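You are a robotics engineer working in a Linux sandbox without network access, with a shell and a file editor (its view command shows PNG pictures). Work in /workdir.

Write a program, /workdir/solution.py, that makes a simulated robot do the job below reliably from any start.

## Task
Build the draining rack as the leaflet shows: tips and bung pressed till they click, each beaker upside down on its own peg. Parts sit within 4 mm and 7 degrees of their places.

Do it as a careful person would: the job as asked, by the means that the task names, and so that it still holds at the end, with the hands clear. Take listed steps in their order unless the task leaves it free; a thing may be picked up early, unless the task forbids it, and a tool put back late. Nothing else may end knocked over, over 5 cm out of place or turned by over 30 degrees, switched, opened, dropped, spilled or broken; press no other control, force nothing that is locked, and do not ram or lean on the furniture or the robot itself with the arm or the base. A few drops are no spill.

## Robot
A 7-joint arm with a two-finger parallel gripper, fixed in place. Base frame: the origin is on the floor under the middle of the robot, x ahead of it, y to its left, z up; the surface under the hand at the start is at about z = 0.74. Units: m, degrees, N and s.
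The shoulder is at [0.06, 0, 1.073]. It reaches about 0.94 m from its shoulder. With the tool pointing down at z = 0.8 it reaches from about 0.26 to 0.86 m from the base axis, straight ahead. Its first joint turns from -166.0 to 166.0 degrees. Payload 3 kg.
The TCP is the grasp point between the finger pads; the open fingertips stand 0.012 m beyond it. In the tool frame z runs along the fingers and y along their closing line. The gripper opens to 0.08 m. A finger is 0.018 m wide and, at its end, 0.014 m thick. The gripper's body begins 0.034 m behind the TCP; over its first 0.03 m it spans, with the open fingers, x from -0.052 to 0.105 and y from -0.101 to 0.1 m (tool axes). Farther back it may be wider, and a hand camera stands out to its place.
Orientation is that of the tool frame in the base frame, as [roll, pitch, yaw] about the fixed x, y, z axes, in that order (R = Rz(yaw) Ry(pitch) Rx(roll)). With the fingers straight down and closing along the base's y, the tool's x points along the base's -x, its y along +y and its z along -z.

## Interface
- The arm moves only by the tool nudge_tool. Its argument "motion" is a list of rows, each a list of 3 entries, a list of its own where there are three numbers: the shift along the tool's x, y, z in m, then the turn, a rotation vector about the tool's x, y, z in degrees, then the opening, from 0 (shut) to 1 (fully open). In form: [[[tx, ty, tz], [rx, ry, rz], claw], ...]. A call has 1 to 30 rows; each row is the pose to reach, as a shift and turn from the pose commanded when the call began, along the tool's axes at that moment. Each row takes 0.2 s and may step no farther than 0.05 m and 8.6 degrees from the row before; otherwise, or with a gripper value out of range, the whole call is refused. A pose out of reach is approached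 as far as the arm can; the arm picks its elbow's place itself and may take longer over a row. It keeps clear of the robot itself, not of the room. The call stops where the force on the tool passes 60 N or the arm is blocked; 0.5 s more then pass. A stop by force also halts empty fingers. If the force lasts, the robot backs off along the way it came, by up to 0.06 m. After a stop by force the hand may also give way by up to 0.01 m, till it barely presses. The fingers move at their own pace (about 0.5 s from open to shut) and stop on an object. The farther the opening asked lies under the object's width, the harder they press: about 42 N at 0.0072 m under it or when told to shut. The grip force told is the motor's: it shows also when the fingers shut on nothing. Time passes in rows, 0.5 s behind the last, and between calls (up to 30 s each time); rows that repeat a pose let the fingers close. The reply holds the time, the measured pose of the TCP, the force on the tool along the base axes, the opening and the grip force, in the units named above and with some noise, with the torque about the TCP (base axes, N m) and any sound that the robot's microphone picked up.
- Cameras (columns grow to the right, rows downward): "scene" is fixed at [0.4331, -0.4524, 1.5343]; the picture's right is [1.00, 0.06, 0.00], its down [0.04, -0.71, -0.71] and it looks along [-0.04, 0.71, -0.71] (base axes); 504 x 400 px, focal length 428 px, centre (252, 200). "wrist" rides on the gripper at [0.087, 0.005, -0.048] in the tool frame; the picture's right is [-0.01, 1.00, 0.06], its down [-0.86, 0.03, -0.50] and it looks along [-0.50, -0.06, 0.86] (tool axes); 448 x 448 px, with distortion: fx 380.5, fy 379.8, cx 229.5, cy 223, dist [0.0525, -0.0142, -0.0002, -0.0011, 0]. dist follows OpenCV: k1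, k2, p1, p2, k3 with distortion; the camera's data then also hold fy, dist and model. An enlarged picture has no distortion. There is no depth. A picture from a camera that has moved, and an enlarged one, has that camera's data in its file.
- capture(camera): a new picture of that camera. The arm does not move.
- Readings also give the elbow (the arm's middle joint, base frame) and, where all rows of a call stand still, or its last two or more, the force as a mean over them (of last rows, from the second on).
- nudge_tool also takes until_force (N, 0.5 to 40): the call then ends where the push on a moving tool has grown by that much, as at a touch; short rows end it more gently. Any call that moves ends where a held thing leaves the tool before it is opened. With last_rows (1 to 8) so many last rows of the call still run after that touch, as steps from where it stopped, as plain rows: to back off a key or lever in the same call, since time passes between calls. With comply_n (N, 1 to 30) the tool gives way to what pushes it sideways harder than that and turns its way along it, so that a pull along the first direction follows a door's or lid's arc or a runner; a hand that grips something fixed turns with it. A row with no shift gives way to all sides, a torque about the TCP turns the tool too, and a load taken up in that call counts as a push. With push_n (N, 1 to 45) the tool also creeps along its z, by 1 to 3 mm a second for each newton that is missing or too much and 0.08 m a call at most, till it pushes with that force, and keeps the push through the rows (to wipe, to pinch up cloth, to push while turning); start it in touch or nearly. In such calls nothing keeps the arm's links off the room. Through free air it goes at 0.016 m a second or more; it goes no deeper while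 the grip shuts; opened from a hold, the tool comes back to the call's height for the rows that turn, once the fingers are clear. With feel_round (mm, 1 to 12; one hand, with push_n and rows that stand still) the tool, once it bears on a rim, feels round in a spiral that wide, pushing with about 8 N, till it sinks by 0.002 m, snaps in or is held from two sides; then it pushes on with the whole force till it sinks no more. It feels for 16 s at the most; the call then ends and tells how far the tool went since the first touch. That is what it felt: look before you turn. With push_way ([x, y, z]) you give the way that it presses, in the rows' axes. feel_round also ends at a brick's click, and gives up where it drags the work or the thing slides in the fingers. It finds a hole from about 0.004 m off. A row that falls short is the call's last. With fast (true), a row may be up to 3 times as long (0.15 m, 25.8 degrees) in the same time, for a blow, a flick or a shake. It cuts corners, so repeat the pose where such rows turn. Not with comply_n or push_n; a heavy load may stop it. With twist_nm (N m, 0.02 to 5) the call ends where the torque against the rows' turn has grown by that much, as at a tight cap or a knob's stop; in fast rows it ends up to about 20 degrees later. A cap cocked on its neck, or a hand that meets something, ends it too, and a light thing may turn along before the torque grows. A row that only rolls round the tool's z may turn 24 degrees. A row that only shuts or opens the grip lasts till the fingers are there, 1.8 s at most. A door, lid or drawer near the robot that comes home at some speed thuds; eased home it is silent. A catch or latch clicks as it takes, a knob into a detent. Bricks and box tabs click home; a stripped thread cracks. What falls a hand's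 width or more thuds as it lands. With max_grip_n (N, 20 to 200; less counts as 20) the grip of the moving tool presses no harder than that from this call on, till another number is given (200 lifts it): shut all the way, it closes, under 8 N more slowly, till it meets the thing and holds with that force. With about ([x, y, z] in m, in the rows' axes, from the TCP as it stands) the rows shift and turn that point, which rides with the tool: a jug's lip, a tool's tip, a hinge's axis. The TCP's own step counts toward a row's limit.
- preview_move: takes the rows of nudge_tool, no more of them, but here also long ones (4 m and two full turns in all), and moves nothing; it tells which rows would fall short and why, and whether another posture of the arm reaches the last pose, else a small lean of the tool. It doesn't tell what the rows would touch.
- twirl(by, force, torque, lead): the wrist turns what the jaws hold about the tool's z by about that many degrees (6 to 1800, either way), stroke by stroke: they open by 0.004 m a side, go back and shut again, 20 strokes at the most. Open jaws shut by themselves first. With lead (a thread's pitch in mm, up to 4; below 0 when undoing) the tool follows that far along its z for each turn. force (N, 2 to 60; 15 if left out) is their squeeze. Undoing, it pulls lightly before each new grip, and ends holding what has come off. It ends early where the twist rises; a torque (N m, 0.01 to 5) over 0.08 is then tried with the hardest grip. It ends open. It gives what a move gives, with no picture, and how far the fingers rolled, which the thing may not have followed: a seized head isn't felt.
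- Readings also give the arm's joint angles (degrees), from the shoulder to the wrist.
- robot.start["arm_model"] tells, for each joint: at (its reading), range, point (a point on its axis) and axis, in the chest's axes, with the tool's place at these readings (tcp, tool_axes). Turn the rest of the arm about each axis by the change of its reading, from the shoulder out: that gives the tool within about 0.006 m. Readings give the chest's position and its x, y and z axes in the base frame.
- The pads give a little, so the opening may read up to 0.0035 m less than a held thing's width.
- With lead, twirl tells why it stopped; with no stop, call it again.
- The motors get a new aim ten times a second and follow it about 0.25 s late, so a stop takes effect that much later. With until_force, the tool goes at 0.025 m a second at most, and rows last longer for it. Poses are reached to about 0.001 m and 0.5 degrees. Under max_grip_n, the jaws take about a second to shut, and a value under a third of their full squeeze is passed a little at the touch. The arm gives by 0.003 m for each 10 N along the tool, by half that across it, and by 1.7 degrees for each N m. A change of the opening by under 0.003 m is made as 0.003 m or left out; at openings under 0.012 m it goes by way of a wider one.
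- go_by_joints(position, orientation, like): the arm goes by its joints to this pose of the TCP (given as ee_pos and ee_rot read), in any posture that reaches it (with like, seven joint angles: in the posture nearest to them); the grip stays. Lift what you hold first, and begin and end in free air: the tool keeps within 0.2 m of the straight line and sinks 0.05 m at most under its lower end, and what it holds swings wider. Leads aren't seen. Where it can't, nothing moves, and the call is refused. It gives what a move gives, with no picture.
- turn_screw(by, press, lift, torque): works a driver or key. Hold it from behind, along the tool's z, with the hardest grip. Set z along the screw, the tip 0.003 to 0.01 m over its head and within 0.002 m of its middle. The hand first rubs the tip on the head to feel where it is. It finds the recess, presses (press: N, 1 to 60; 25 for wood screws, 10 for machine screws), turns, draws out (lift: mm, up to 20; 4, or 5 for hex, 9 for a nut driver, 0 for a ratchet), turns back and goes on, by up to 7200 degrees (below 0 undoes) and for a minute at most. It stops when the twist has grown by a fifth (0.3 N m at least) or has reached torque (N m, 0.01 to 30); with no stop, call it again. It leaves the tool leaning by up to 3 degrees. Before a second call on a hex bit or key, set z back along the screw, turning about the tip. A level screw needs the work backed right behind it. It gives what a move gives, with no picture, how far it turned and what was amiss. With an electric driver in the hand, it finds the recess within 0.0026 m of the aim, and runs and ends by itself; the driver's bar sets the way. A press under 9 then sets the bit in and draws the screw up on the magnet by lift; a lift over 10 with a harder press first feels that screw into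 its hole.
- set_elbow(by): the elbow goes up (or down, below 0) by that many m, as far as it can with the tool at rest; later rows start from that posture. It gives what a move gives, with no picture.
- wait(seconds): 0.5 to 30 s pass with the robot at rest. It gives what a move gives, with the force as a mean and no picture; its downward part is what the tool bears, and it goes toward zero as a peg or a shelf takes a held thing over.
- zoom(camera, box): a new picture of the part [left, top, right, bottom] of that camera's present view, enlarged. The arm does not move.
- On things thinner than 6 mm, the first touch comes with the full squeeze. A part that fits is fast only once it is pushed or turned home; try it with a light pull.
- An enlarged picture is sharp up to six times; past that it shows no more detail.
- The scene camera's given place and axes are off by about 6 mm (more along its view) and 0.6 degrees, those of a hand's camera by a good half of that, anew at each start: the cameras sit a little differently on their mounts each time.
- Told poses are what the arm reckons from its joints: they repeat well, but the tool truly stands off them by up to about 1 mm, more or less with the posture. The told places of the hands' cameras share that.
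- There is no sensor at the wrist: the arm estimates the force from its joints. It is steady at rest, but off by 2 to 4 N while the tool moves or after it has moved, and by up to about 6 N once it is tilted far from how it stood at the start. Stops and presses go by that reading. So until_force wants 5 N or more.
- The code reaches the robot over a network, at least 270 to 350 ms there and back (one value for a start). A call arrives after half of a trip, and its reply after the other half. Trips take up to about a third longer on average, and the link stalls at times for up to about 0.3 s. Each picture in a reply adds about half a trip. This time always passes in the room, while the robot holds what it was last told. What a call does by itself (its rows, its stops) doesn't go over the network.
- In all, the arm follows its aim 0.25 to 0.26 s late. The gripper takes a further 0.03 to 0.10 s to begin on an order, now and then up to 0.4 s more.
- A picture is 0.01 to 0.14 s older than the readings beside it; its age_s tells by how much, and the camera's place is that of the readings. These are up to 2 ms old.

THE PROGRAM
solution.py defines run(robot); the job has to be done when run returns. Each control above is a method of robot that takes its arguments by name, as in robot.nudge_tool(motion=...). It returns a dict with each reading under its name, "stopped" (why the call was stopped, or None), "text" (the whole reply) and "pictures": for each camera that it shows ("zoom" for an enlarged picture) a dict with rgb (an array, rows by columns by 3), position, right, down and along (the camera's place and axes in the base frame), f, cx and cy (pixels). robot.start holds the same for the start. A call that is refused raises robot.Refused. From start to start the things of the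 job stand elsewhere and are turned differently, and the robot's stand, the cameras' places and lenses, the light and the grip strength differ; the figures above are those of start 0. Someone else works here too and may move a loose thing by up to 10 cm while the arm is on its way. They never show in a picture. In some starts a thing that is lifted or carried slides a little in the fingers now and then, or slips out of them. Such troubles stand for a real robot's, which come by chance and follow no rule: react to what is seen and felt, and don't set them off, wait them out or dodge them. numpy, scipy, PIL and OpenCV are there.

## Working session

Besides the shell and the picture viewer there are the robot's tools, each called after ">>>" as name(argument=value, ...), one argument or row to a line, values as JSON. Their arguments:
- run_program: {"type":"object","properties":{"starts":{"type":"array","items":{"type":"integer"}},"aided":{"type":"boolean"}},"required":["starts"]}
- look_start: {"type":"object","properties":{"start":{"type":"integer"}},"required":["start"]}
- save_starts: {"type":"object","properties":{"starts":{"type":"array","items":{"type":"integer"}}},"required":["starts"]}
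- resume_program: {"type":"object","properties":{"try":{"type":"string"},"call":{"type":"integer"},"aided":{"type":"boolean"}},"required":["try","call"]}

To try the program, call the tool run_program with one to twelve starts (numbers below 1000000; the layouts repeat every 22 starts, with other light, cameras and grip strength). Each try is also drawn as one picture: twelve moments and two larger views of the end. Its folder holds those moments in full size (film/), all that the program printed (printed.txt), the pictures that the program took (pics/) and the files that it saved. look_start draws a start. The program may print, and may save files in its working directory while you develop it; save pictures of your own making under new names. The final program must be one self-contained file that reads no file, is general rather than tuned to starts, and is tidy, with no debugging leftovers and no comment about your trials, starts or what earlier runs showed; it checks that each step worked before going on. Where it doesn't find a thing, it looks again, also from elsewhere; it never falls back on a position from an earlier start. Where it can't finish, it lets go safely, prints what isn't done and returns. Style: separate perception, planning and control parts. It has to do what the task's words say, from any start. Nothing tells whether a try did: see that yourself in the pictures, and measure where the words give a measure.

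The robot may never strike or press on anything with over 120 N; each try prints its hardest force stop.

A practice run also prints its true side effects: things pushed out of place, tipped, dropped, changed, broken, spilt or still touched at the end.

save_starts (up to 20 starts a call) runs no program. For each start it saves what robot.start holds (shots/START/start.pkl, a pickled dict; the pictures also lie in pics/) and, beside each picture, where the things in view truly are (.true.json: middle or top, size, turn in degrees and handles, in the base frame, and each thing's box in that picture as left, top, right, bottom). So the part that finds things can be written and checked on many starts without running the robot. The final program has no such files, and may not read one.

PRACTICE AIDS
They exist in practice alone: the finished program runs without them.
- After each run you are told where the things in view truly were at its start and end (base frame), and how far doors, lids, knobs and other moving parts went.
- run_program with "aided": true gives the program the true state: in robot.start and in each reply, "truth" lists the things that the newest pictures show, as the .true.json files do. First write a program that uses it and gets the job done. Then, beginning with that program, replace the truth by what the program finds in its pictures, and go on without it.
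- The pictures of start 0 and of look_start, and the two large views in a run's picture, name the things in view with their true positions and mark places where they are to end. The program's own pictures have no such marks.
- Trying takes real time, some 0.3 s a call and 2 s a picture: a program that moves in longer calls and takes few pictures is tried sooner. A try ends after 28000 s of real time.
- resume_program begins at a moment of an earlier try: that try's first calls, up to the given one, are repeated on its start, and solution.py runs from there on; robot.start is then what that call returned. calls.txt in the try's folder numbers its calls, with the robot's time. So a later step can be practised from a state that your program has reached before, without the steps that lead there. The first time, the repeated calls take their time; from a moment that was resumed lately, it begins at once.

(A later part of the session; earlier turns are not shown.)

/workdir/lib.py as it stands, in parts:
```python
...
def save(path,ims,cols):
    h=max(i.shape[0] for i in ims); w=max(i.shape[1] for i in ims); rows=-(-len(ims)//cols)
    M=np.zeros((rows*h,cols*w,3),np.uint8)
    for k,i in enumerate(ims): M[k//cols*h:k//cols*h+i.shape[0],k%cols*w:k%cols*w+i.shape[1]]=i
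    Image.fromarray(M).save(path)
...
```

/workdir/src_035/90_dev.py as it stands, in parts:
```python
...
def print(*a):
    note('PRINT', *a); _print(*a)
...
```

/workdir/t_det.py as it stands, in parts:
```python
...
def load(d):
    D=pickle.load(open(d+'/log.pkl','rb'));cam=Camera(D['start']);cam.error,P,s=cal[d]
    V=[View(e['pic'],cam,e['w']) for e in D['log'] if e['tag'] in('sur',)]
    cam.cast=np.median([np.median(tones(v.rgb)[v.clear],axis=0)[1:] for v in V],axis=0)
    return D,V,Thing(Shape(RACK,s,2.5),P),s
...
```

>>> run_program(
  starts=[65,66,67,68,69,70,71,72,73,74,75,76],
)

```text
start 65: the program ran to its end; ended at 1068 s after 553 calls; force stops 1, the hardest at 60 N; side effects: none; picture: runs/040_start65/film.png
truly, at the start (base frame, m): rack base middle [0.425, 0.37, 0.754], turned -58.0 degrees; plate hoop middle [0.558, 0.211, 0.786], turned -47.0 degrees; plate hoop middle [0.59, 0.176, 0.786], turned -47.0 degrees; plate hoop middle [0.623, 0.141, 0.786], turned -47.0 degrees; cup peg middle [0.624, 0.257, 0.791], turned -47.0 degrees; blue beaker middle [0.304, 0.672, 0.775], turned 148.0 degrees; cup peg middle [0.677, 0.196, 0.79], turned -90.0 degrees; yellow beaker middle [0.246, 0.616, 0.775], turned 49.0 degrees; cup peg middle [0.7, 0.155, 0.79], turned -39.0 degrees; green beaker middle [0.21, 0.698, 0.775], turned 83.0 degrees; cup peg middle [0.74, 0.132, 0.791], turned -47.0 degrees; red beaker middle [0.352, 0.624, 0.775], turned -43.0 degrees; chopstick pot middle [0.278, 0.733, 0.781], turned -122.0 degrees; pot insert middle [0.676, 0.083, 0.791], turned -47.0 degrees; sponge dish middle [0.5, 0.118, 0.754], turned 120.0 degrees; dish grate middle [0.63, 0.018, 0.76], turned -134.0 degrees
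truly, at the end (base frame, m): rack base middle [0.425, 0.37, 0.754], turned -58.0 degrees; plate hoop middle [0.318, 0.462, 0.798], turned -58.0 degrees; plate hoop middle [0.337, 0.432, 0.798], turned -57.0 degrees; plate hoop middle [0.356, 0.403, 0.798], turned -57.0 degrees; blue beaker middle [0.402, 0.487, 0.825], turned 149.0 degrees; yellow beaker middle [0.442, 0.424, 0.825], turned 16.0 degrees; green beaker middle [0.482, 0.363, 0.825], turned 52.0 degrees; red beaker middle [0.521, 0.299, 0.825], turned -37.0 degrees; chopstick pot middle [0.384, 0.358, 0.792], turned -158.0 degrees; pot insert middle [0.384, 0.357, 0.807], turned -9.0 degrees; sponge dish middle [0.43, 0.286, 0.765], turned 122.0 degrees; dish grate middle [0.429, 0.285, 0.775], turned -58.0 degrees; drain bung middle [0.462, 0.233, 0.766], turned -120.0 degrees; parts tray middle [0.61, 0.127, 0.748], turned -47.0 degrees; leaflet middle [0.643, 0.6, 0.872], turned -56.0 degrees
Setback at the beaker: the beaker is no longer where it was
The rack is built.

start 66: the program ran to its end; ended at 1081 s after 562 calls; force stops 0; side effects: none; picture: runs/040_start66/film.png
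truly, at the start (base frame, m): rack base middle [0.451, 0.34, 0.756], turned -46.0 degrees; plate hoop middle [0.579, 0.137, 0.789], turned -70.0 degrees; plate hoop middle [0.596, 0.09, 0.789], turned -70.0 degrees; plate hoop middle [0.612, 0.043, 0.789], turned -70.0 degrees; cup peg middle [0.679, 0.146, 0.793], turned -126.0 degrees; blue beaker middle [0.377, 0.805, 0.774], turned -2.0 degrees; cup peg middle [0.665, 0.085, 0.793], turned -163.0 degrees; yellow beaker middle [0.231, 0.595, 0.778], turned -15.0 degrees; cup peg middle [0.685, 0.055, 0.793], turned -160.0 degrees; red beaker middle [0.361, 0.656, 0.778], turned -171.0 degrees; cup peg middle [0.709, -0.034, 0.793], turned 72.0 degrees; green beaker middle [0.245, 0.679, 0.778], turned 10.0 degrees; chopstick pot middle [0.319, 0.591, 0.783], turned 91.0 degrees; pot insert middle [0.636, -0.053, 0.795], turned -141.0 degrees; sponge dish middle [0.506, 0.022, 0.756], turned -89.0 degrees; dish grate middle [0.541, -0.069, 0.762], turned -16.0 degrees
truly, at the end (base frame, m): rack base middle [0.451, 0.34, 0.756], turned -46.0 degrees; plate hoop middle [0.322, 0.412, 0.801], turned -46.0 degrees; plate hoop middle [0.346, 0.387, 0.802], turned -46.0 degrees; plate hoop middle [0.373, 0.359, 0.801], turned -46.0 degrees; cup peg middle [0.404, 0.456, 0.806], turned -63.0 degrees; blue beaker middle [0.405, 0.455, 0.83], turned -127.0 degrees; yellow beaker middle [0.458, 0.401, 0.83], turned -37.0 degrees; red beaker middle [0.512, 0.344, 0.83], turned 160.0 degrees; green beaker middle [0.566, 0.288, 0.83], turned -25.0 degrees; chopstick pot middle [0.412, 0.319, 0.795], turned 94.0 degrees; pot insert middle [0.412, 0.319, 0.811], turned -103.0 degrees; sponge dish middle [0.474, 0.254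, 0.768], turned 134.0 degrees; dish grate middle [0.474, 0.254, 0.778], turned 134.0 degrees; drain bung middle [0.518, 0.207, 0.769], turned -129.0 degrees; leaflet middle [0.64, 0.518, 0.872], turned -57.0 degrees; parts tray middle [0.594, 0.035, 0.75], turned -70.0 degrees
Setback at the tip: the tip is no longer where it was
Setback at the beaker: the arm was stopped: stopped in row 4: the held thing left the tool; the commanded pose is now the measured one
The rack is built.

start 67: the program ran to its end; ended at 1108 s after 569 calls; force stops 0; side effects: none; picture: runs/040_start67/film.png
truly, at the start (base frame, m): rack base middle [0.467, 0.45, 0.753], turned -49.0 degrees; plate hoop middle [0.569, 0.239, 0.786], turned -39.0 degrees; plate hoop middle [0.606, 0.209, 0.786], turned -39.0 degrees; plate hoop middle [0.643, 0.178, 0.786], turned -39.0 degrees; cup peg middle [0.647, 0.284, 0.789], turned -6.0 degrees; red beaker middle [0.278, 0.721, 0.774], turned -18.0 degrees; cup peg middle [0.674, 0.258, 0.79], turned -39.0 degrees; yellow beaker middle [0.379, 0.766, 0.774], turned 4.0 degrees; cup peg middle [0.718, 0.222, 0.79], turned -39.0 degrees; blue beaker middle [0.36, 0.689, 0.774], turned 26.0 degrees; cup peg middle [0.748, 0.17, 0.789], turned 28.0 degrees; green beaker middle [0.224, 0.782, 0.774], turned 81.0 degrees; chopstick pot middle [0.243, 0.849, 0.78], turned -84.0 degrees; pot insert middle [0.68, 0.143, 0.791], turned -64.0 degrees; sponge dish middle [0.543, 0.143, 0.753], turned -129.0 degrees; dish grate middle [0.625, 0.07, 0.759], turned -153.0 degrees
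truly, at the end (base frame, m): rack base middle [0.467, 0.449, 0.753], turned -49.0 degrees; plate hoop middle [0.346, 0.524, 0.797], turned -49.0 degrees; plate hoop middle [0.37, 0.498, 0.797], turned -49.0 degrees; plate hoop middle [0.393, 0.471, 0.797], turned -49.0 degrees; red beaker middle [0.428, 0.563, 0.825], turned 5.0 degrees; yellow beaker middle [0.477, 0.506, 0.825], turned -127.0 degrees; blue beaker middle [0.527, 0.45, 0.825], turned 32.0 degrees; green beaker middle [0.575, 0.394, 0.825], turned 40.0 degrees; chopstick pot middle [0.428, 0.431, 0.792], turned -78.0 degrees; pot insert middle [0.429, 0.431, 0.806], turned 24.0 degrees; sponge dish middle [0.486, 0.365, 0.765], turned 131.0 degrees; dish grate middle [0.486, 0.366, 0.774], turned -49.0 degrees; drain bung middle [0.526, 0.318, 0.766], turned -120.0 degrees; leaflet middle [0.692, 0.584, 0.87], turned -50.0 degrees; parts tray middle [0.632, 0.162, 0.747], turned -39.0 degrees
Setback at the pot: the pot is no longer where it was
The rack is built.

start 68: the program ran to its end; ended at 1213 s after 616 calls; force stops 0; side effects: none; picture: runs/040_start68/film.png
truly, at the start (base frame, m): rack base middle [0.561, 0.234, 0.746], turned -165.0 degrees; plate hoop middle [0.664, -0.07, 0.78], turned -91.0 degrees; plate hoop middle [0.663, -0.119, 0.78], turned -91.0 degrees; plate hoop middle [0.662, -0.169, 0.78], turned -91.0 degrees; cup peg middle [0.759, -0.101, 0.784], turned 81.0 degrees; yellow beaker middle [0.639, 0.509, 0.768], turned 110.0 degrees; cup peg middle [0.747, -0.142, 0.785], turned -91.0 degrees; green beaker middle [0.617, 0.431, 0.768], turned -179.0 degrees; cup peg middle [0.746, -0.177, 0.784], turned -107.0 degrees; blue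 beaker middle [0.716, 0.606, 0.764], turned -37.0 degrees; cup peg middle [0.735, -0.237, 0.784], turned 107.0 degrees; red beaker middle [0.537, 0.577, 0.768], turned 0.0 degrees; chopstick pot middle [0.389, 0.546, 0.77], turned -107.0 degrees; pot insert middle [0.672, -0.222, 0.786], turned -11.0 degrees; sponge dish middle [0.566, -0.097, 0.746], turned 8.0 degrees; dish grate middle [0.567, -0.219, 0.752], turned 70.0 degrees
truly, at the end (base frame, m): rack base middle [0.56, 0.234, 0.746], turned -165.0 degrees; plate hoop middle [0.686, 0.314, 0.792], turned 15.0 degrees; plate hoop middle [0.65, 0.304, 0.792], turned 15.0 degrees; plate hoop middle [0.614, 0.295, 0.792], turned 15.0 degrees; yellow beaker middle [0.685, 0.22, 0.821], turned 95.0 degrees; green beaker middle [0.61, 0.2, 0.821], turned -49.0 degrees; blue beaker middle [0.535, 0.18, 0.821], turned -91.0 degrees; red beaker middle [0.459, 0.16, 0.821], turned -23.0 degrees; chopstick pot middle [0.561, 0.28, 0.786], turned -180.0 degrees; pot insert middle [0.561, 0.279, 0.802], turned 41.0 degrees; sponge dish middle [0.473, 0.256, 0.758], turned 15.0 degrees; dish grate middle [0.474, 0.256, 0.768], turned -165.0 degrees; drain bung middle [0.411, 0.24, 0.759], turned -162.0 degrees; leaflet middle [0.89, 0.2, 0.863], turned -85.0 degrees; parts tray middle [0.642, -0.171, 0.74], turned -91.0 degrees
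Setback at the hoop: the arm was stopped: stopped in row 5: the held thing left the tool; the commanded pose is now the measured one
Setback at the beaker: the arm was stopped: stopped in row 4: the held thing left the tool; the commanded pose is now the measured one
Setback at the beaker: the beaker has slipped out of the fingers
The rack is built.

start 69: the program ran to its end; ended at 979 s after 529 calls; force stops 0; side effects: none; picture: runs/040_start69/film.png
truly, at the start (base frame, m): rack base middle [0.538, -0.036, 0.763], turned -100.0 degrees; plate hoop middle [0.504, -0.267, 0.794], turned -84.0 degrees; plate hoop middle [0.51, -0.314, 0.794], turned -84.0 degrees; plate hoop middle [0.515, -0.36, 0.794], turned -84.0 degrees; cup peg middle [0.58, -0.287, 0.798], turned 59.0 degrees; red beaker middle [0.704, 0.411, 0.784], turned -130.0 degrees; cup peg middle [0.568, -0.334, 0.798], turned 110.0 degrees; yellow beaker middle [0.62, 0.381, 0.784], turned 131.0 degrees; cup peg middle [0.614, -0.367, 0.798], turned 98.0 degrees; blue beaker middle [0.799, 0.314, 0.779], turned -57.0 degrees; cup peg middle [0.627, -0.425, 0.798], turned -16.0 degrees; green beaker middle [0.586, 0.295, 0.784], turned -120.0 degrees; chopstick pot middle [0.527, 0.238, 0.789], turned -76.0 degrees; pot insert middle [0.55, -0.45, 0.8], turned 110.0 degrees; sponge dish middle [0.429, -0.296, 0.763], turned -85.0 degrees; dish grate middle [0.42, -0.461, 0.768], turned 9.0 degrees
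truly, at the end (base frame, m): rack base middle [0.538, -0.036, 0.763], turned -100.0 degrees; plate hoop middle [0.521, 0.102, 0.806], turned -100.0 degrees; plate hoop middle [0.515, 0.068, 0.806], turned -100.0 degrees; plate hoop middle [0.509, 0.034, 0.806], turned -100.0 degrees; red beaker middle [0.6, 0.063, 0.833], turned -158.0 degrees; yellow beaker middle [0.587, -0.008, 0.833], turned 100.0 degrees; blue beaker middle [0.574, -0.08, 0.833], turned -90.0 degrees; green beaker middle [0.561, -0.151, 0.833], turned -163.0 degrees; chopstick pot middle [0.5, -0.018, 0.8], turned -66.0 degrees; pot insert middle [0.499, -0.018, 0.815], turned 151.0 degrees; sponge dish middle [0.485, -0.102, 0.774], turned -100.0 degrees; dish grate middle [0.484, -0.101, 0.783], turned 80.0 degrees; drain bung middle [0.474, -0.161, 0.775], turned -81.0 degrees; leaflet middle [0.832, -0.089, 0.88], turned -105.0 degrees; parts tray middle [0.496, -0.364, 0.757], turned -84.0 degrees
The rack is built.

start 70: the program ran to its end; ended at 1069 s after 547 calls; force stops 0; side effects: none; picture: runs/040_start70/film.png
truly, at the start (base frame, m): rack base middle [0.535, 0.122, 0.762], turned -87.0 degrees; plate hoop middle [0.539, -0.111, 0.797], turned -78.0 degrees; plate hoop middle [0.549, -0.161, 0.797], turned -78.0 degrees; plate hoop middle [0.56, -0.212, 0.797], turned -78.0 degrees; cup peg middle [0.643, -0.08, 0.801], turned -116.0 degrees; yellow beaker middle [0.62, 0.377, 0.785], turned 139.0 degrees; cup peg middle [0.639, -0.165, 0.802], turned -78.0 degrees; red beaker middle [0.73, 0.556, 0.781], turned 161.0 degrees; cup peg middle [0.652, -0.226, 0.802], turned -78.0 degrees; green beaker middle [0.632, 0.51, 0.785], turned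 -47.0 degrees; cup peg middle [0.647, -0.263, 0.801], turned -179.0 degrees; blue beaker middle [0.533, 0.52, 0.785], turned -64.0 degrees; chopstick pot middle [0.53, 0.42, 0.791], turned 164.0 degrees; pot insert middle [0.566, -0.273, 0.803], turned 66.0 degrees; sponge dish middle [0.442, -0.169, 0.762], turned -112.0 degrees; dish grate middle [0.448, -0.264, 0.768], turned 9.0 degrees
truly, at the end (base frame, m): rack base middle [0.535, 0.123, 0.762], turned -87.0 degrees; plate hoop middle [0.483, 0.267, 0.81], turned -87.0 degrees; plate hoop middle [0.485, 0.231, 0.81], turned -88.0 degrees; plate hoop middle [0.487, 0.191, 0.81], turned -87.0 degrees; yellow beaker middle [0.576, 0.245, 0.84], turned 110.0 degrees; red beaker middle [0.581, 0.165, 0.84], turned -125.0 degrees; green beaker middle [0.585, 0.084, 0.839], turned -83.0 degrees; blue beaker middle [0.589, 0.004, 0.84], turned -111.0 degrees; chopstick pot middle [0.49, 0.133, 0.803], turned 151.0 degrees; pot insert middle [0.489, 0.134, 0.819], turned 109.0 degrees; sponge dish middle [0.494, 0.041, 0.775], turned 93.0 degrees; dish grate middle [0.495, 0.04, 0.785], turned 93.0 degrees; drain bung middle [0.497, -0.027, 0.776], turned 63.0 degrees; leaflet middle [0.825, 0.157, 0.878], turned -94.0 degrees; parts tray middle [0.54, -0.218, 0.756], turned -78.0 degrees
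The rack is built.

start 71: the program ran to its end; ended at 1079 s after 569 calls; force stops 0; side effects: none; picture: runs/040_start71/film.png
truly, at the start (base frame, m): rack base middle [0.548, 0.336, 0.751], turned -51.0 degrees; plate hoop middle [0.635, 0.134, 0.785], turned -57.0 degrees; plate hoop middle [0.662, 0.092, 0.785], turned -57.0 degrees; plate hoop middle [0.689, 0.05, 0.785], turned -57.0 degrees; cup peg middle [0.695, 0.155, 0.788], turned 123.0 degrees; red beaker middle [0.381, 0.644, 0.773], turned -7.0 degrees; cup peg middle [0.734, 0.136, 0.788], turned 45.0 degrees; blue beaker middle [0.443, 0.79, 0.769], turned -42.0 degrees; cup peg middle [0.777, 0.069, 0.789], turned -57.0 degrees; yellow beaker middle [0.224, 0.499, 0.769], turned 116.0 degrees; cup peg middle [0.793, 0.035, 0.788], turned -13.0 degrees; green beaker middle [0.365, 0.496, 0.773], turned -147.0 degrees; chopstick pot middle [0.482, 0.578, 0.779], turned -89.0 degrees; pot insert middle [0.728, -0.001, 0.79], turned -61.0 degrees; sponge dish middle [0.567, 0.056, 0.751], turned 14.0 degrees; dish grate middle [0.652, -0.048, 0.757], turned -31.0 degrees
truly, at the end (base frame, m): rack base middle [0.548, 0.336, 0.751], turned -51.0 degrees; plate hoop middle [0.424, 0.418, 0.797], turned -50.0 degrees; plate hoop middle [0.448, 0.389, 0.797], turned -50.0 degrees; plate hoop middle [0.471, 0.361, 0.797], turned -50.0 degrees; red beaker middle [0.51, 0.456, 0.826], turned -22.0 degrees; blue beaker middle [0.558, 0.396, 0.826], turned 64.0 degrees; yellow beaker middle [0.61, 0.336, 0.826], turned 80.0 degrees; green beaker middle [0.659, 0.275, 0.826], turned -132.0 degrees; chopstick pot middle [0.507, 0.318, 0.791], turned -57.0 degrees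; pot insert middle [0.507, 0.318, 0.806], turned -27.0 degrees; sponge dish middle [0.564, 0.248, 0.763], turned -51.0 degrees; dish grate middle [0.564, 0.25, 0.773], turned -51.0 degrees; drain bung middle [0.605, 0.198, 0.764], turned 135.0 degrees; leaflet middle [0.739, 0.518, 0.868], turned -49.0 degrees; parts tray middle [0.673, 0.038, 0.745], turned -57.0 degrees
The rack is built.

start 72: the program ran to its end; ended at 1094 s after 560 calls; force stops 0; side effects: none; picture: runs/040_start72/film.png
truly, at the start (base frame, m): rack base middle [0.458, 0.292, 0.753], turned -159.0 degrees; plate hoop middle [0.629, 0.164, 0.786], turned -57.0 degrees; plate hoop middle [0.655, 0.124, 0.786], turned -57.0 degrees; plate hoop middle [0.682, 0.084, 0.786], turned -57.0 degrees; cup peg middle [0.703, 0.199, 0.79], turned -57.0 degrees; green beaker middle [0.224, 0.544, 0.775], turned -141.0 degrees; cup peg middle [0.735, 0.151, 0.79], turned -57.0 degrees; red beaker middle [0.223, 0.644, 0.775], turned -136.0 degrees; cup peg middle [0.776, 0.126, 0.789], turned 114.0 degrees; blue beaker middle [0.366, 0.762, 0.771], turned 58.0 degrees; cup peg middle [0.797, 0.054, 0.79], turned -57.0 degrees; yellow beaker middle [0.11, 0.541, 0.771], turned -77.0 degrees; chopstick pot middle [0.274, 0.705, 0.78], turned -25.0 degrees; pot insert middle [0.689, -0.01, 0.791], turned -58.0 degrees; sponge dish middle [0.564, 0.064, 0.753], turned -75.0 degrees; dish grate middle [0.613, -0.045, 0.759], turned -56.0 degrees
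truly, at the end (base frame, m): rack base middle [0.458, 0.292, 0.753], turned -159.0 degrees; plate hoop middle [0.569, 0.381, 0.798], turned 21.0 degrees; plate hoop middle [0.537, 0.368, 0.798], turned 22.0 degrees; plate hoop middle [0.504, 0.356, 0.798], turned 21.0 degrees; green beaker middle [0.579, 0.291, 0.825], turned -95.0 degrees; red beaker middle [0.509, 0.265, 0.825], turned 169.0 degrees; blue beaker middle [0.44, 0.239, 0.825], turned 92.0 degrees; yellow beaker middle [0.369, 0.211, 0.825], turned -139.0 degrees; chopstick pot middle [0.453, 0.336, 0.792], turned -105.0 degrees; pot insert middle [0.454, 0.335, 0.807], turned -20.0 degrees; sponge dish middle [0.373, 0.304, 0.765], turned 21.0 degrees; dish grate middle [0.373, 0.305, 0.774], turned 21.0 degrees; drain bung middle [0.314, 0.282, 0.766], turned 28.0 degrees; parts tray middle [0.666, 0.072, 0.748], turned -57.0 degrees; leaflet middle [0.618, 0.595, 0.871], turned -57.0 degrees
The rack is built.

start 73: the program ran to its end; ended at 1071 s after 542 calls; force stops 0; side effects: none; picture: runs/040_start73/film.png
truly, at the start (base frame, m): rack base middle [0.464, 0.18, 0.764], turned -92.0 degrees; plate hoop middle [0.517, -0.041, 0.797], turned -83.0 degrees; plate hoop middle [0.522, -0.089, 0.797], turned -83.0 degrees; plate hoop middle [0.528, -0.136, 0.797], turned -83.0 degrees; cup peg middle [0.598, -0.043, 0.801], turned -83.0 degrees; yellow beaker middle [0.548, 0.549, 0.786], turned 117.0 degrees; cup peg middle [0.605, -0.1, 0.801], turned -83.0 degrees; red beaker middle [0.456, 0.616, 0.786], turned 74.0 degrees; cup peg middle [0.601, -0.132, 0.8], turned -99.0 degrees; green beaker middle [0.582, 0.465, 0.786], turned 10.0 degrees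; cup peg middle [0.621, -0.195, 0.8], turned 2.0 degrees; blue beaker middle [0.657, 0.583, 0.782], turned -147.0 degrees; chopstick pot middle [0.283, 0.588, 0.787], turned -147.0 degrees; pot insert middle [0.565, -0.209, 0.802], turned -68.0 degrees; sponge dish middle [0.417, -0.129, 0.764], turned 5.0 degrees; dish grate middle [0.429, -0.224, 0.77], turned -70.0 degrees
truly, at the end (base frame, m): rack base middle [0.464, 0.18, 0.764], turned -92.0 degrees; plate hoop middle [0.427, 0.318, 0.808], turned -92.0 degrees; plate hoop middle [0.425, 0.282, 0.808], turned -92.0 degrees; plate hoop middle [0.424, 0.247, 0.808], turned -92.0 degrees; yellow beaker middle [0.511, 0.291, 0.836], turned 106.0 degrees; red beaker middle [0.509, 0.217, 0.836], turned 42.0 degrees; green beaker middle [0.507, 0.142, 0.836], turned -12.0 degrees; blue beaker middle [0.504, 0.067, 0.836], turned -142.0 degrees; chopstick pot middle [0.422, 0.193, 0.803], turned -177.0 degrees; pot insert middle [0.422, 0.192, 0.818], turned -10.0 degrees; sponge dish middle [0.419, 0.107, 0.776], turned 88.0 degrees; dish grate middle [0.42, 0.108, 0.786], turned -92.0 degrees; drain bung middle [0.417, 0.045, 0.777], turned 52.0 degrees; parts tray middle [0.508, -0.14, 0.759], turned -83.0 degrees; leaflet middle [0.793, 0.245, 0.882], turned -79.0 degrees
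The rack is built.

start 74: the program ran to its end; ended at 1116 s after 576 calls; force stops 0; side effects: none; picture: runs/040_start74/film.png
truly, at the start (base frame, m): rack base middle [0.558, 0.265, 0.747], turned -88.0 degrees; plate hoop middle [0.606, 0.036, 0.778], turned -99.0 degrees; plate hoop middle [0.599, -0.011, 0.778], turned -99.0 degrees; plate hoop middle [0.591, -0.057, 0.778], turned -99.0 degrees; cup peg middle [0.683, 0.011, 0.783], turned -99.0 degrees; red beaker middle [0.546, 0.507, 0.768], turned 64.0 degrees; cup peg middle [0.689, -0.026, 0.782], turned -145.0 degrees; blue beaker middle [0.546, 0.596, 0.768], turned -163.0 degrees; cup peg middle [0.666, -0.101, 0.783], turned -99.0 degrees; cup peg middle [0.657, -0.157, 0.783], turned -99.0 degrees; yellow beaker middle [0.46, 0.532, 0.768], turned 170.0 degrees; chopstick pot middle [0.429, 0.667, 0.773], turned 177.0 degrees; pot insert middle [0.615, -0.163, 0.787], turned -2.0 degrees; sponge dish middle [0.483, -0.022, 0.747], turned -110.0 degrees; dish grate middle [0.492, -0.125, 0.752], turned 41.0 degrees; peg tip middle [0.42, 0.579, 0.742], turned -77.0 degrees
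truly, at the end (base frame, m): rack base middle [0.558, 0.265, 0.747], turned -88.0 degrees; plate hoop middle [0.512, 0.398, 0.79], turned -88.0 degrees; plate hoop middle [0.514, 0.363, 0.79], turned -88.0 degrees; plate hoop middle [0.515, 0.328, 0.79], turned -88.0 degrees; red beaker middle [0.599, 0.377, 0.817], turned 119.0 degrees; blue beaker middle [0.603, 0.305, 0.817], turned 165.0 degrees; green beaker middle [0.603, 0.231, 0.817], turned 174.0 degrees; yellow beaker middle [0.605, 0.156, 0.817], turned 161.0 degrees; chopstick pot middle [0.517, 0.275, 0.784], turned 149.0 degrees; pot insert middle [0.516, 0.274, 0.799], turned 39.0 degrees; sponge dish middle [0.519, 0.191, 0.758], turned 92.0 degrees; dish grate middle [0.52, 0.191, 0.767], turned 92.0 degrees; drain bung middle [0.522, 0.129, 0.759], turned -93.0 degrees; leaflet middle [0.831, 0.191, 0.864], turned -79.0 degrees; parts tray middle [0.573, -0.057, 0.741], turned -99.0 degrees
Setback at the dish: the dish is no longer where it was
The rack is built.

start 75: the program ran to its end; ended at 1170 s after 604 calls; force stops 1, the hardest at 60 N; side effects: none; picture: runs/040_start75/film.png
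truly, at the start (base frame, m): rack base middle [0.417, 0.346, 0.754], turned -39.0 degrees; plate hoop middle [0.58, 0.194, 0.789], turned -34.0 degrees; plate hoop middle [0.622, 0.165, 0.789], turned -34.0 degrees; plate hoop middle [0.665, 0.136, 0.789], turned -34.0 degrees; cup peg middle [0.638, 0.26, 0.794], turned -34.0 degrees; blue beaker middle [0.294, 0.773, 0.772], turned 116.0 degrees; cup peg middle [0.69, 0.225, 0.794], turned -34.0 degrees; yellow beaker middle [0.069, 0.616, 0.777], turned -106.0 degrees; cup peg middle [0.718, 0.195, 0.792], turned 122.0 degrees; green beaker middle [0.343, 0.594, 0.777], turned -81.0 degrees; cup peg middle [0.798, 0.135, 0.792], turned -114.0 degrees; red beaker middle [0.168, 0.642, 0.777], turned 14.0 degrees; chopstick pot middle [0.216, 0.703, 0.783], turned 20.0 degrees; pot insert middle [0.724, 0.083, 0.795], turned -93.0 degrees; sponge dish middle [0.568, 0.076, 0.754], turned -136.0 degrees; dish grate middle [0.646, 0.019, 0.76], turned -168.0 degrees
truly, at the end (base frame, m): rack base middle [0.417, 0.346, 0.754], turned -40.0 degrees; plate hoop middle [0.276, 0.405, 0.801], turned -39.0 degrees; plate hoop middle [0.305, 0.38, 0.801], turned -40.0 degrees; plate hoop middle [0.333, 0.358, 0.801], turned -40.0 degrees; cup peg middle [0.355, 0.46, 0.806], turned -2.0 degrees; blue beaker middle [0.355, 0.46, 0.831], turned 85.0 degrees; yellow beaker middle [0.418, 0.408, 0.831], turned -160.0 degrees; green beaker middle [0.48, 0.357, 0.831], turned 143.0 degrees; red beaker middle [0.542, 0.306, 0.831], turned -24.0 degrees; chopstick pot middle [0.379, 0.32, 0.795], turned 32.0 degrees; pot insert middle [0.379, 0.319, 0.811], turned -56.0 degrees; sponge dish middle [0.451, 0.261, 0.766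], turned 141.0 degrees; dish grate middle [0.45, 0.26, 0.776], turned -39.0 degrees; drain bung middle [0.502, 0.217, 0.767], turned 58.0 degrees; parts tray middle [0.654, 0.118, 0.748], turned -34.0 degrees; leaflet middle [0.653, 0.544, 0.87], turned -50.0 degrees
Setback at the peg: the peg has slipped out of the fingers
Setback at the beaker: the beaker doesn't sit right
The rack is built.

start 76: the program ran to its end; ended at 1162 s after 628 calls; force stops 0; side effects: none; picture: runs/040_start76/film.png
truly, at the start (base frame, m): rack base middle [0.369, 0.474, 0.765], turned -44.0 degrees; plate hoop middle [0.552, 0.323, 0.8], turned -54.0 degrees; plate hoop middle [0.583, 0.281, 0.8], turned -54.0 degrees; plate hoop middle [0.613, 0.24, 0.8], turned -54.0 degrees; cup peg middle [0.605, 0.368, 0.803], turned 43.0 degrees; red beaker middle [0.172, 0.73, 0.787], turned 113.0 degrees; cup peg middle [0.666, 0.316, 0.804], turned -54.0 degrees; blue beaker middle [0.139, 0.8, 0.787], turned 89.0 degrees; cup peg middle [0.703, 0.266, 0.804], turned -54.0 degrees; yellow beaker middle [0.232, 0.66, 0.787], turned 54.0 degrees; cup peg middle [0.748, 0.194, 0.803], turned 125.0 degrees; green beaker middle [0.081, 0.752, 0.787], turned 75.0 degrees; chopstick pot middle [0.126, 0.654, 0.794], turned 2.0 degrees; pot insert middle [0.654, 0.194, 0.805], turned 58.0 degrees; sponge dish middle [0.484, 0.239, 0.765], turned 26.0 degrees; dish grate middle [0.559, 0.136, 0.771], turned 47.0 degrees
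truly, at the end (base frame, m): rack base middle [0.371, 0.475, 0.765], turned -43.0 degrees; plate hoop middle [0.234, 0.543, 0.812], turned -44.0 degrees; plate hoop middle [0.261, 0.517, 0.812], turned -43.0 degrees; plate hoop middle [0.289, 0.49, 0.812], turned -43.0 degrees; red beaker middle [0.316, 0.593, 0.842], turned 101.0 degrees; blue beaker middle [0.375, 0.538, 0.842], turned 7.0 degrees; yellow beaker middle [0.434, 0.482, 0.842], turned 42.0 degrees; green beaker middle [0.491, 0.426, 0.842], turned 26.0 degrees; chopstick pot middle [0.331, 0.45, 0.806], turned -10.0 degrees; pot insert middle [0.331, 0.451, 0.822], turned 99.0 degrees; sponge dish middle [0.399, 0.387, 0.777], turned 136.0 degrees; dish grate middle [0.398, 0.387, 0.787], turned 137.0 degrees; drain bung middle [0.447, 0.34, 0.778], turned 106.0 degrees; leaflet middle [0.612, 0.596, 0.881], turned -44.0 degrees; parts tray middle [0.597, 0.226, 0.759], turned -54.0 degrees
Setback at the insert: the insert met nothing where its seat should be
The rack is built.
```

```bash
cd /workdir && ls runs/040_start76 runs/040_start76/film | head -n 24 | tr '\n' ' '; ls runs/040_start76/pics | tail -n 3; cat > meas40.py <<'EOF'
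import numpy as np
# rack x y z yaw | 3 hoops | 4 beakers | pot insert dish grate bung   (mm)
D={65:"425 370 754 -58 318 462 798 337 432 798 356 403 798 402 487 825 442 424 825 482 363 825 521 299 825 384 358 792 384 357 807 430 286 765 429 285 775 462 233 766",
66:"451 340 756 -46 322 412 801 346 387 802 373 359 801 405 455 830 458 401 830 512 344 830 566 288 830 412 319 795 412 319 811 474 254 768 474 254 778 518 207 769",
67:"467 449 753 -49 346 524 797 370 498 797 393 471 797 428 563 825 477 506 825 527 450 825 575 394 825 428 431 792 429 431 806 486 365 765 486 366 774 526 318 766",
68:"560 234 746 -165 686 314 792 650 304 792 614 295 792 685 220 821 610 200 821 535 180 821 459 160 821 561 280 786 561 279 802 473 256 758 474 256 768 411 240 759",
69:"538 -36 763 -100 521 102 806 515 68 806 509 34 806 600 63 833 587 -8 833 574 -80 833 561 -151 833 500 -18 800 499 -18 815 485 -102 774 484 -101 783 474 -161 775",
70:"535 123 762 -87 483 267 810 485 231 810 487 191 810 576 245 840 581 165 840 585 84 839 589 4 840 490 133 803 489 134 819 494 41 775 495 40 785 497 -27 776",
71:"548 336 751 -51 424 418 797 448 389 797 471 361 797 510 456 826 558 396 826 610 336 826 659 275 826 507 318 791 507 318 806 564 248 763 564 250 773 605 198 764",
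72:"458 292 753 -159 569 381 798 537 368 798 504 356 798 579 291 825 509 265 825 440 239 825 369 211 825 453 336 792 454 335 807 373 304 765 373 305 774 314 282 766",
73:"464 180 764 -92 427 318 808 425 282 808 424 247 808 511 291 836 509 217 836 507 142 836 504 67 836 422 193 803 422 192 818 419 107 776 420 108 786 417 45 777",
74:"558 265 747 -88 512 398 790 514 363 790 515 328 790 599 377 817 603 305 817 603 231 817 605 156 817 517 275 784 516 274 799 519 191 758 520 191 767 522 129 759",
75:"417 346 754 -40 276 405 801 305 380 801 333 358 801 355 460 831 418 408 831 480 357 831 542 306 831 379 320 795 379 319 811 451 261 766 450 260 776 502 217 767",
76:"371 475 765 -43 234 543 812 261 517 812 289 490 812 316 593 842 375 538 842 434 482 842 491 426 842 331 450 806 331 451 822 399 387 777 398 387 787 447 340 778"}
S=np.array([(-142,-44),(-105,-44),(-68,-44),(-117,46),(-39,46),(39,46),(117,46),(-12,-44),(-12,-44),(78,-44),(78,-44),(143,-44)])@[1,1j]
def check(D):
  for k,t in D.items():
    v=np.array(t.split(),float); P=v[4:].reshape(-1,3)-v[:3]; z=P[:,0]+1j*P[:,1]; a=(S.conj()@z)/(S.conj()@S)
    print(k,'scale %.3f yaw off %.1f'%(abs(a),np.degrees(np.angle(a))-v[3]),'worst %.1f mm'%abs(z-a*S).max(),'z',np.round(P[:,2]/abs(a)).astype(int))
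if __name__=='__main__': check(D)
EOF
python3 meas40.py; cat > ends.py <<'EOF'
import sys,glob
from PIL import Image,ImageDraw
ds=sys.argv[1:]; W=Image.new('RGB',(3*660,-(-len(ds)//3)*330))
for i,d in enumerate(ds):
    f=sorted(glob.glob(d+'/pics/*wrist.png'),key=lambda f:int(f.split('/')[-1].split('_')[0]))
    for j,g in enumerate((f[-2],f[-1])):
        im=Image.open(g).convert('RGB').resize((330,330)); ImageDraw.Draw(im).text((4,4),d[-7:],fill='yellow'); W.paste(im,(i%3*660+330*j,i//3*330))
W.save('/tmp/s.png')
EOF
python3 ends.py runs/040_*
```

```text
runs/040_start76: calls.txt film film.png pics printed.txt solution.py  runs/040_start76/film: 00_0s.png 01_27s.png 02_108s.png 03_173s.png 04_217s.png 05_273s.png 06_385s.png 07_484s.png 08_598s.png 09_739s.png 10_1015s.png 11_1162s.png 674_wrist.png
676_wrist.json
676_wrist.png
65 scale 0.947 yaw off 0.2 worst 1.1 mm z [46 46 46 75 75 75 75 40 56 12 22 13]
66 scale 0.996 yaw off -0.3 worst 2.0 mm z [45 46 45 74 74 74 74 39 55 12 22 13]
67 scale 0.959 yaw off 0.1 worst 2.2 mm z [46 46 46 75 75 75 75 41 55 13 22 14]
68 scale 0.999 yaw off 0.0 worst 1.0 mm z [46 46 46 75 75 75 75 40 56 12 22 13]
69 scale 0.936 yaw off -0.2 worst 1.5 mm z [46 46 46 75 75 75 75 40 56 12 21 13]
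70 scale 1.033 yaw off -0.3 worst 1.9 mm z [46 46 46 76 76 75 76 40 55 13 22 14]
71 scale 0.999 yaw off 0.5 worst 2.1 mm z [46 46 46 75 75 75 75 40 55 12 22 13]
72 scale 0.960 yaw off 0.2 worst 2.0 mm z [47 47 47 75 75 75 75 41 56 12 22 14]
73 scale 0.957 yaw off 0.1 worst 1.3 mm z [46 46 46 75 75 75 75 41 56 13 23 14]
74 scale 0.944 yaw off -0.1 worst 3.3 mm z [46 46 46 74 74 74 74 39 55 12 21 13]
75 scale 1.033 yaw off 0.3 worst 2.3 mm z [46 46 46 75 75 75 75 40 55 12 21 13]
76 scale 1.033 yaw off -0.5 worst 1.1 mm z [45 45 45 75 75 75 75 40 55 12 21 13]
```

View /tmp/s.png

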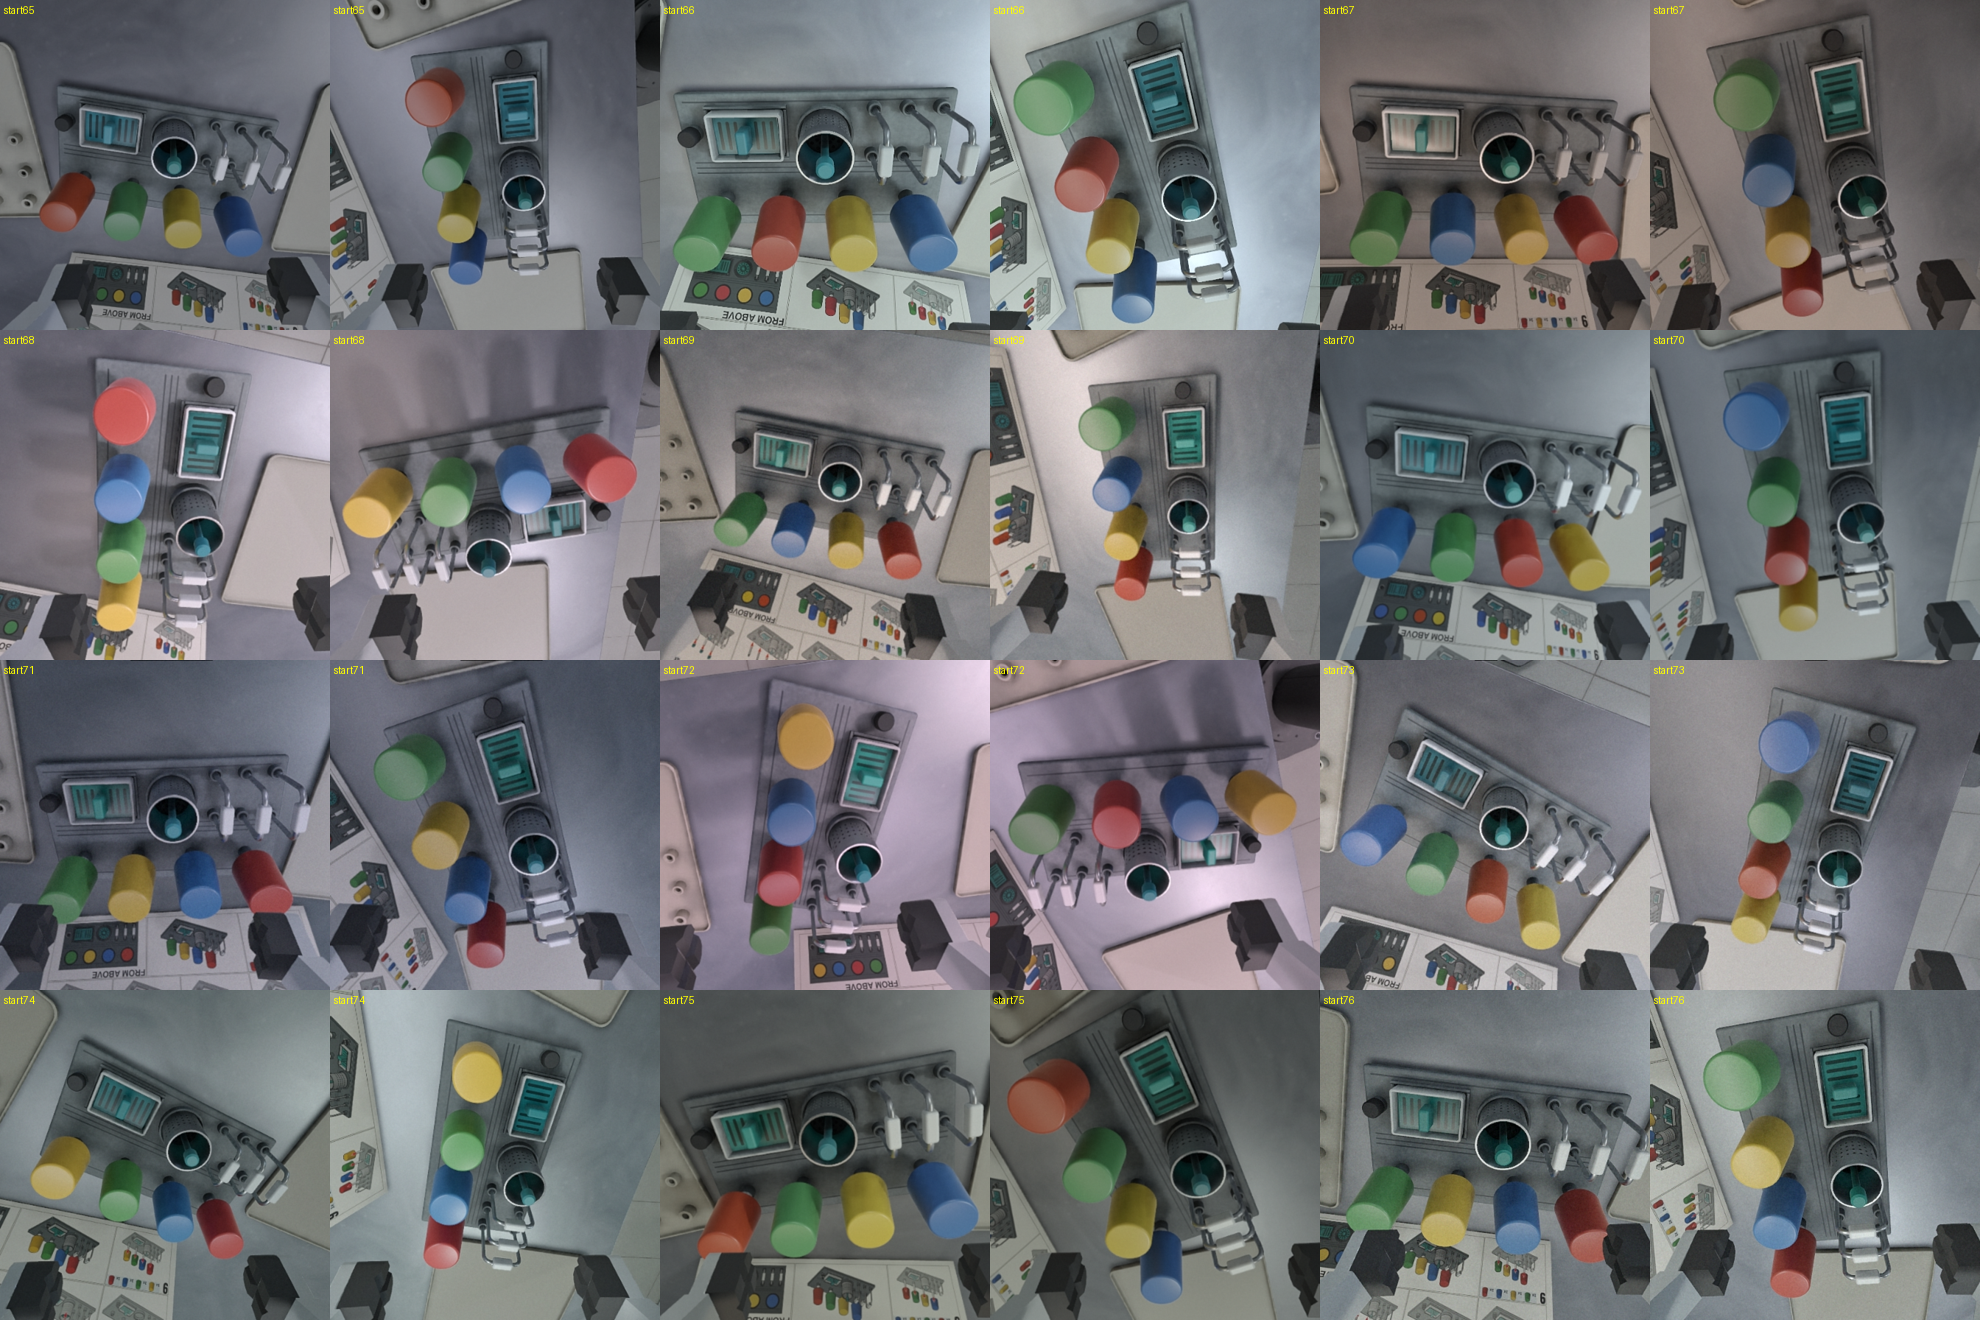

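```bash
cd /workdir && cat raw.py; python3 - <<'EOF'
import json,glob,numpy as np
for d,at in(('runs/040_start76',(.331,.451)),):
    for f in sorted(glob.glob(d+'/pics/*wrist.json'),key=lambda f:int(f.split('/')[-1].split('_')[0])):
        j=json.load(open(f)); n=int(f.split('/')[-1].split('_')[0])
        R=np.array([j['right'],j['down'],j['along']]).T; C=np.array([[-0.01,1,.06],[-.86,.03,-.5],[-.5,-.06,.86]]).T
        T=R@np.linalg.inv(C); p=np.array(j['position'])-T@[.087,.005,-.048]
        if 270<n<400: print(n,np.round(p*1000).astype(int),end=' | ')
EOF
```

```text
import sys,glob,cv2,numpy as np
d=sys.argv[1];cols=int(sys.argv[2]);size=int(sys.argv[3]);a,b=int(sys.argv[4]),int(sys.argv[5])
fs=[f for f in sorted(glob.glob('/workdir/runs/%s/pics/*_wrist.png'%d)) if a<=int(f.split('/')[-1].split('_')[0])<=b]
fs.sort(key=lambda f:int(f.split('/')[-1].split('_')[0]))
ims=[]
for f in fs:
    im=cv2.resize(cv2.imread(f),(size,size),interpolation=cv2.INTER_AREA);cv2.putText(im,f.split('/')[-1].split('_')[0],(3,14),0,0.5,(0,255,255),1);ims.append(im)
while len(ims)%cols: ims.append(0*ims[0])
cv2.imwrite('/tmp/s.png',np.vstack([np.hstack(ims[i:i+cols]) for i in range(0,len(ims),cols)]));print(len(fs))
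277 [292 492 924] | 279 [332 437 982] | 281 [306 632 959] | 283 [348 689 890] | 287 [348 689 837] | 290 [348 689 867] | 292 [331 454 883] | 298 [331 455 912] | 301 [272 417 976] | 304 [595 228 975] | 306 [659 197 917] | 309 [658 196 865] | 312 [659 196 895] | 314 [331 456 983] | 319 [ 305  517 1046] | 321 [ 315  423 1048] | 323 [ 407  406 1048] | 325 [ 407  406 1089] | 327 [660 197 897] | 332 [659 197 924] | 334 [595 228 976] | 337 [595 229 976] | 339 [659 197 918] | 342 [659 197 866] | 345 [659 197 897] | 347 [331 455 977] | 353 [332 455 939] | 357 [ 301  454 1002] | 359 [538 381 973] | 361 [607 373 914] | 364 [608 373 852] | 367 [608 373 883] | 369 [317 597 897] | 383 [318 597 932] | 386 [288 606 997] | 388 [598 329 974] | 390 [669 320 915] | 394 [669 319 854] | 397 [669 319 883] | 399 [375 542 897] | 
```

```bash
cd /workdir && python3 raw.py 040_start76 5 340 309 353; sed -n '290,300p' runs/040_start76/calls.txt | tr '\n' ';'
```

```text
16
290 579.0 s capture;291 582.8 s nudge_tool;292 583.1 s capture;293 586.2 s nudge_tool;294 587.7 s nudge_tool;295 589.1 s nudge_tool;296 591.1 s nudge_tool;297 591.4 s capture;298 595.2 s nudge_tool;299 595.5 s capture;300 597.9 s go_by_joints;
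```

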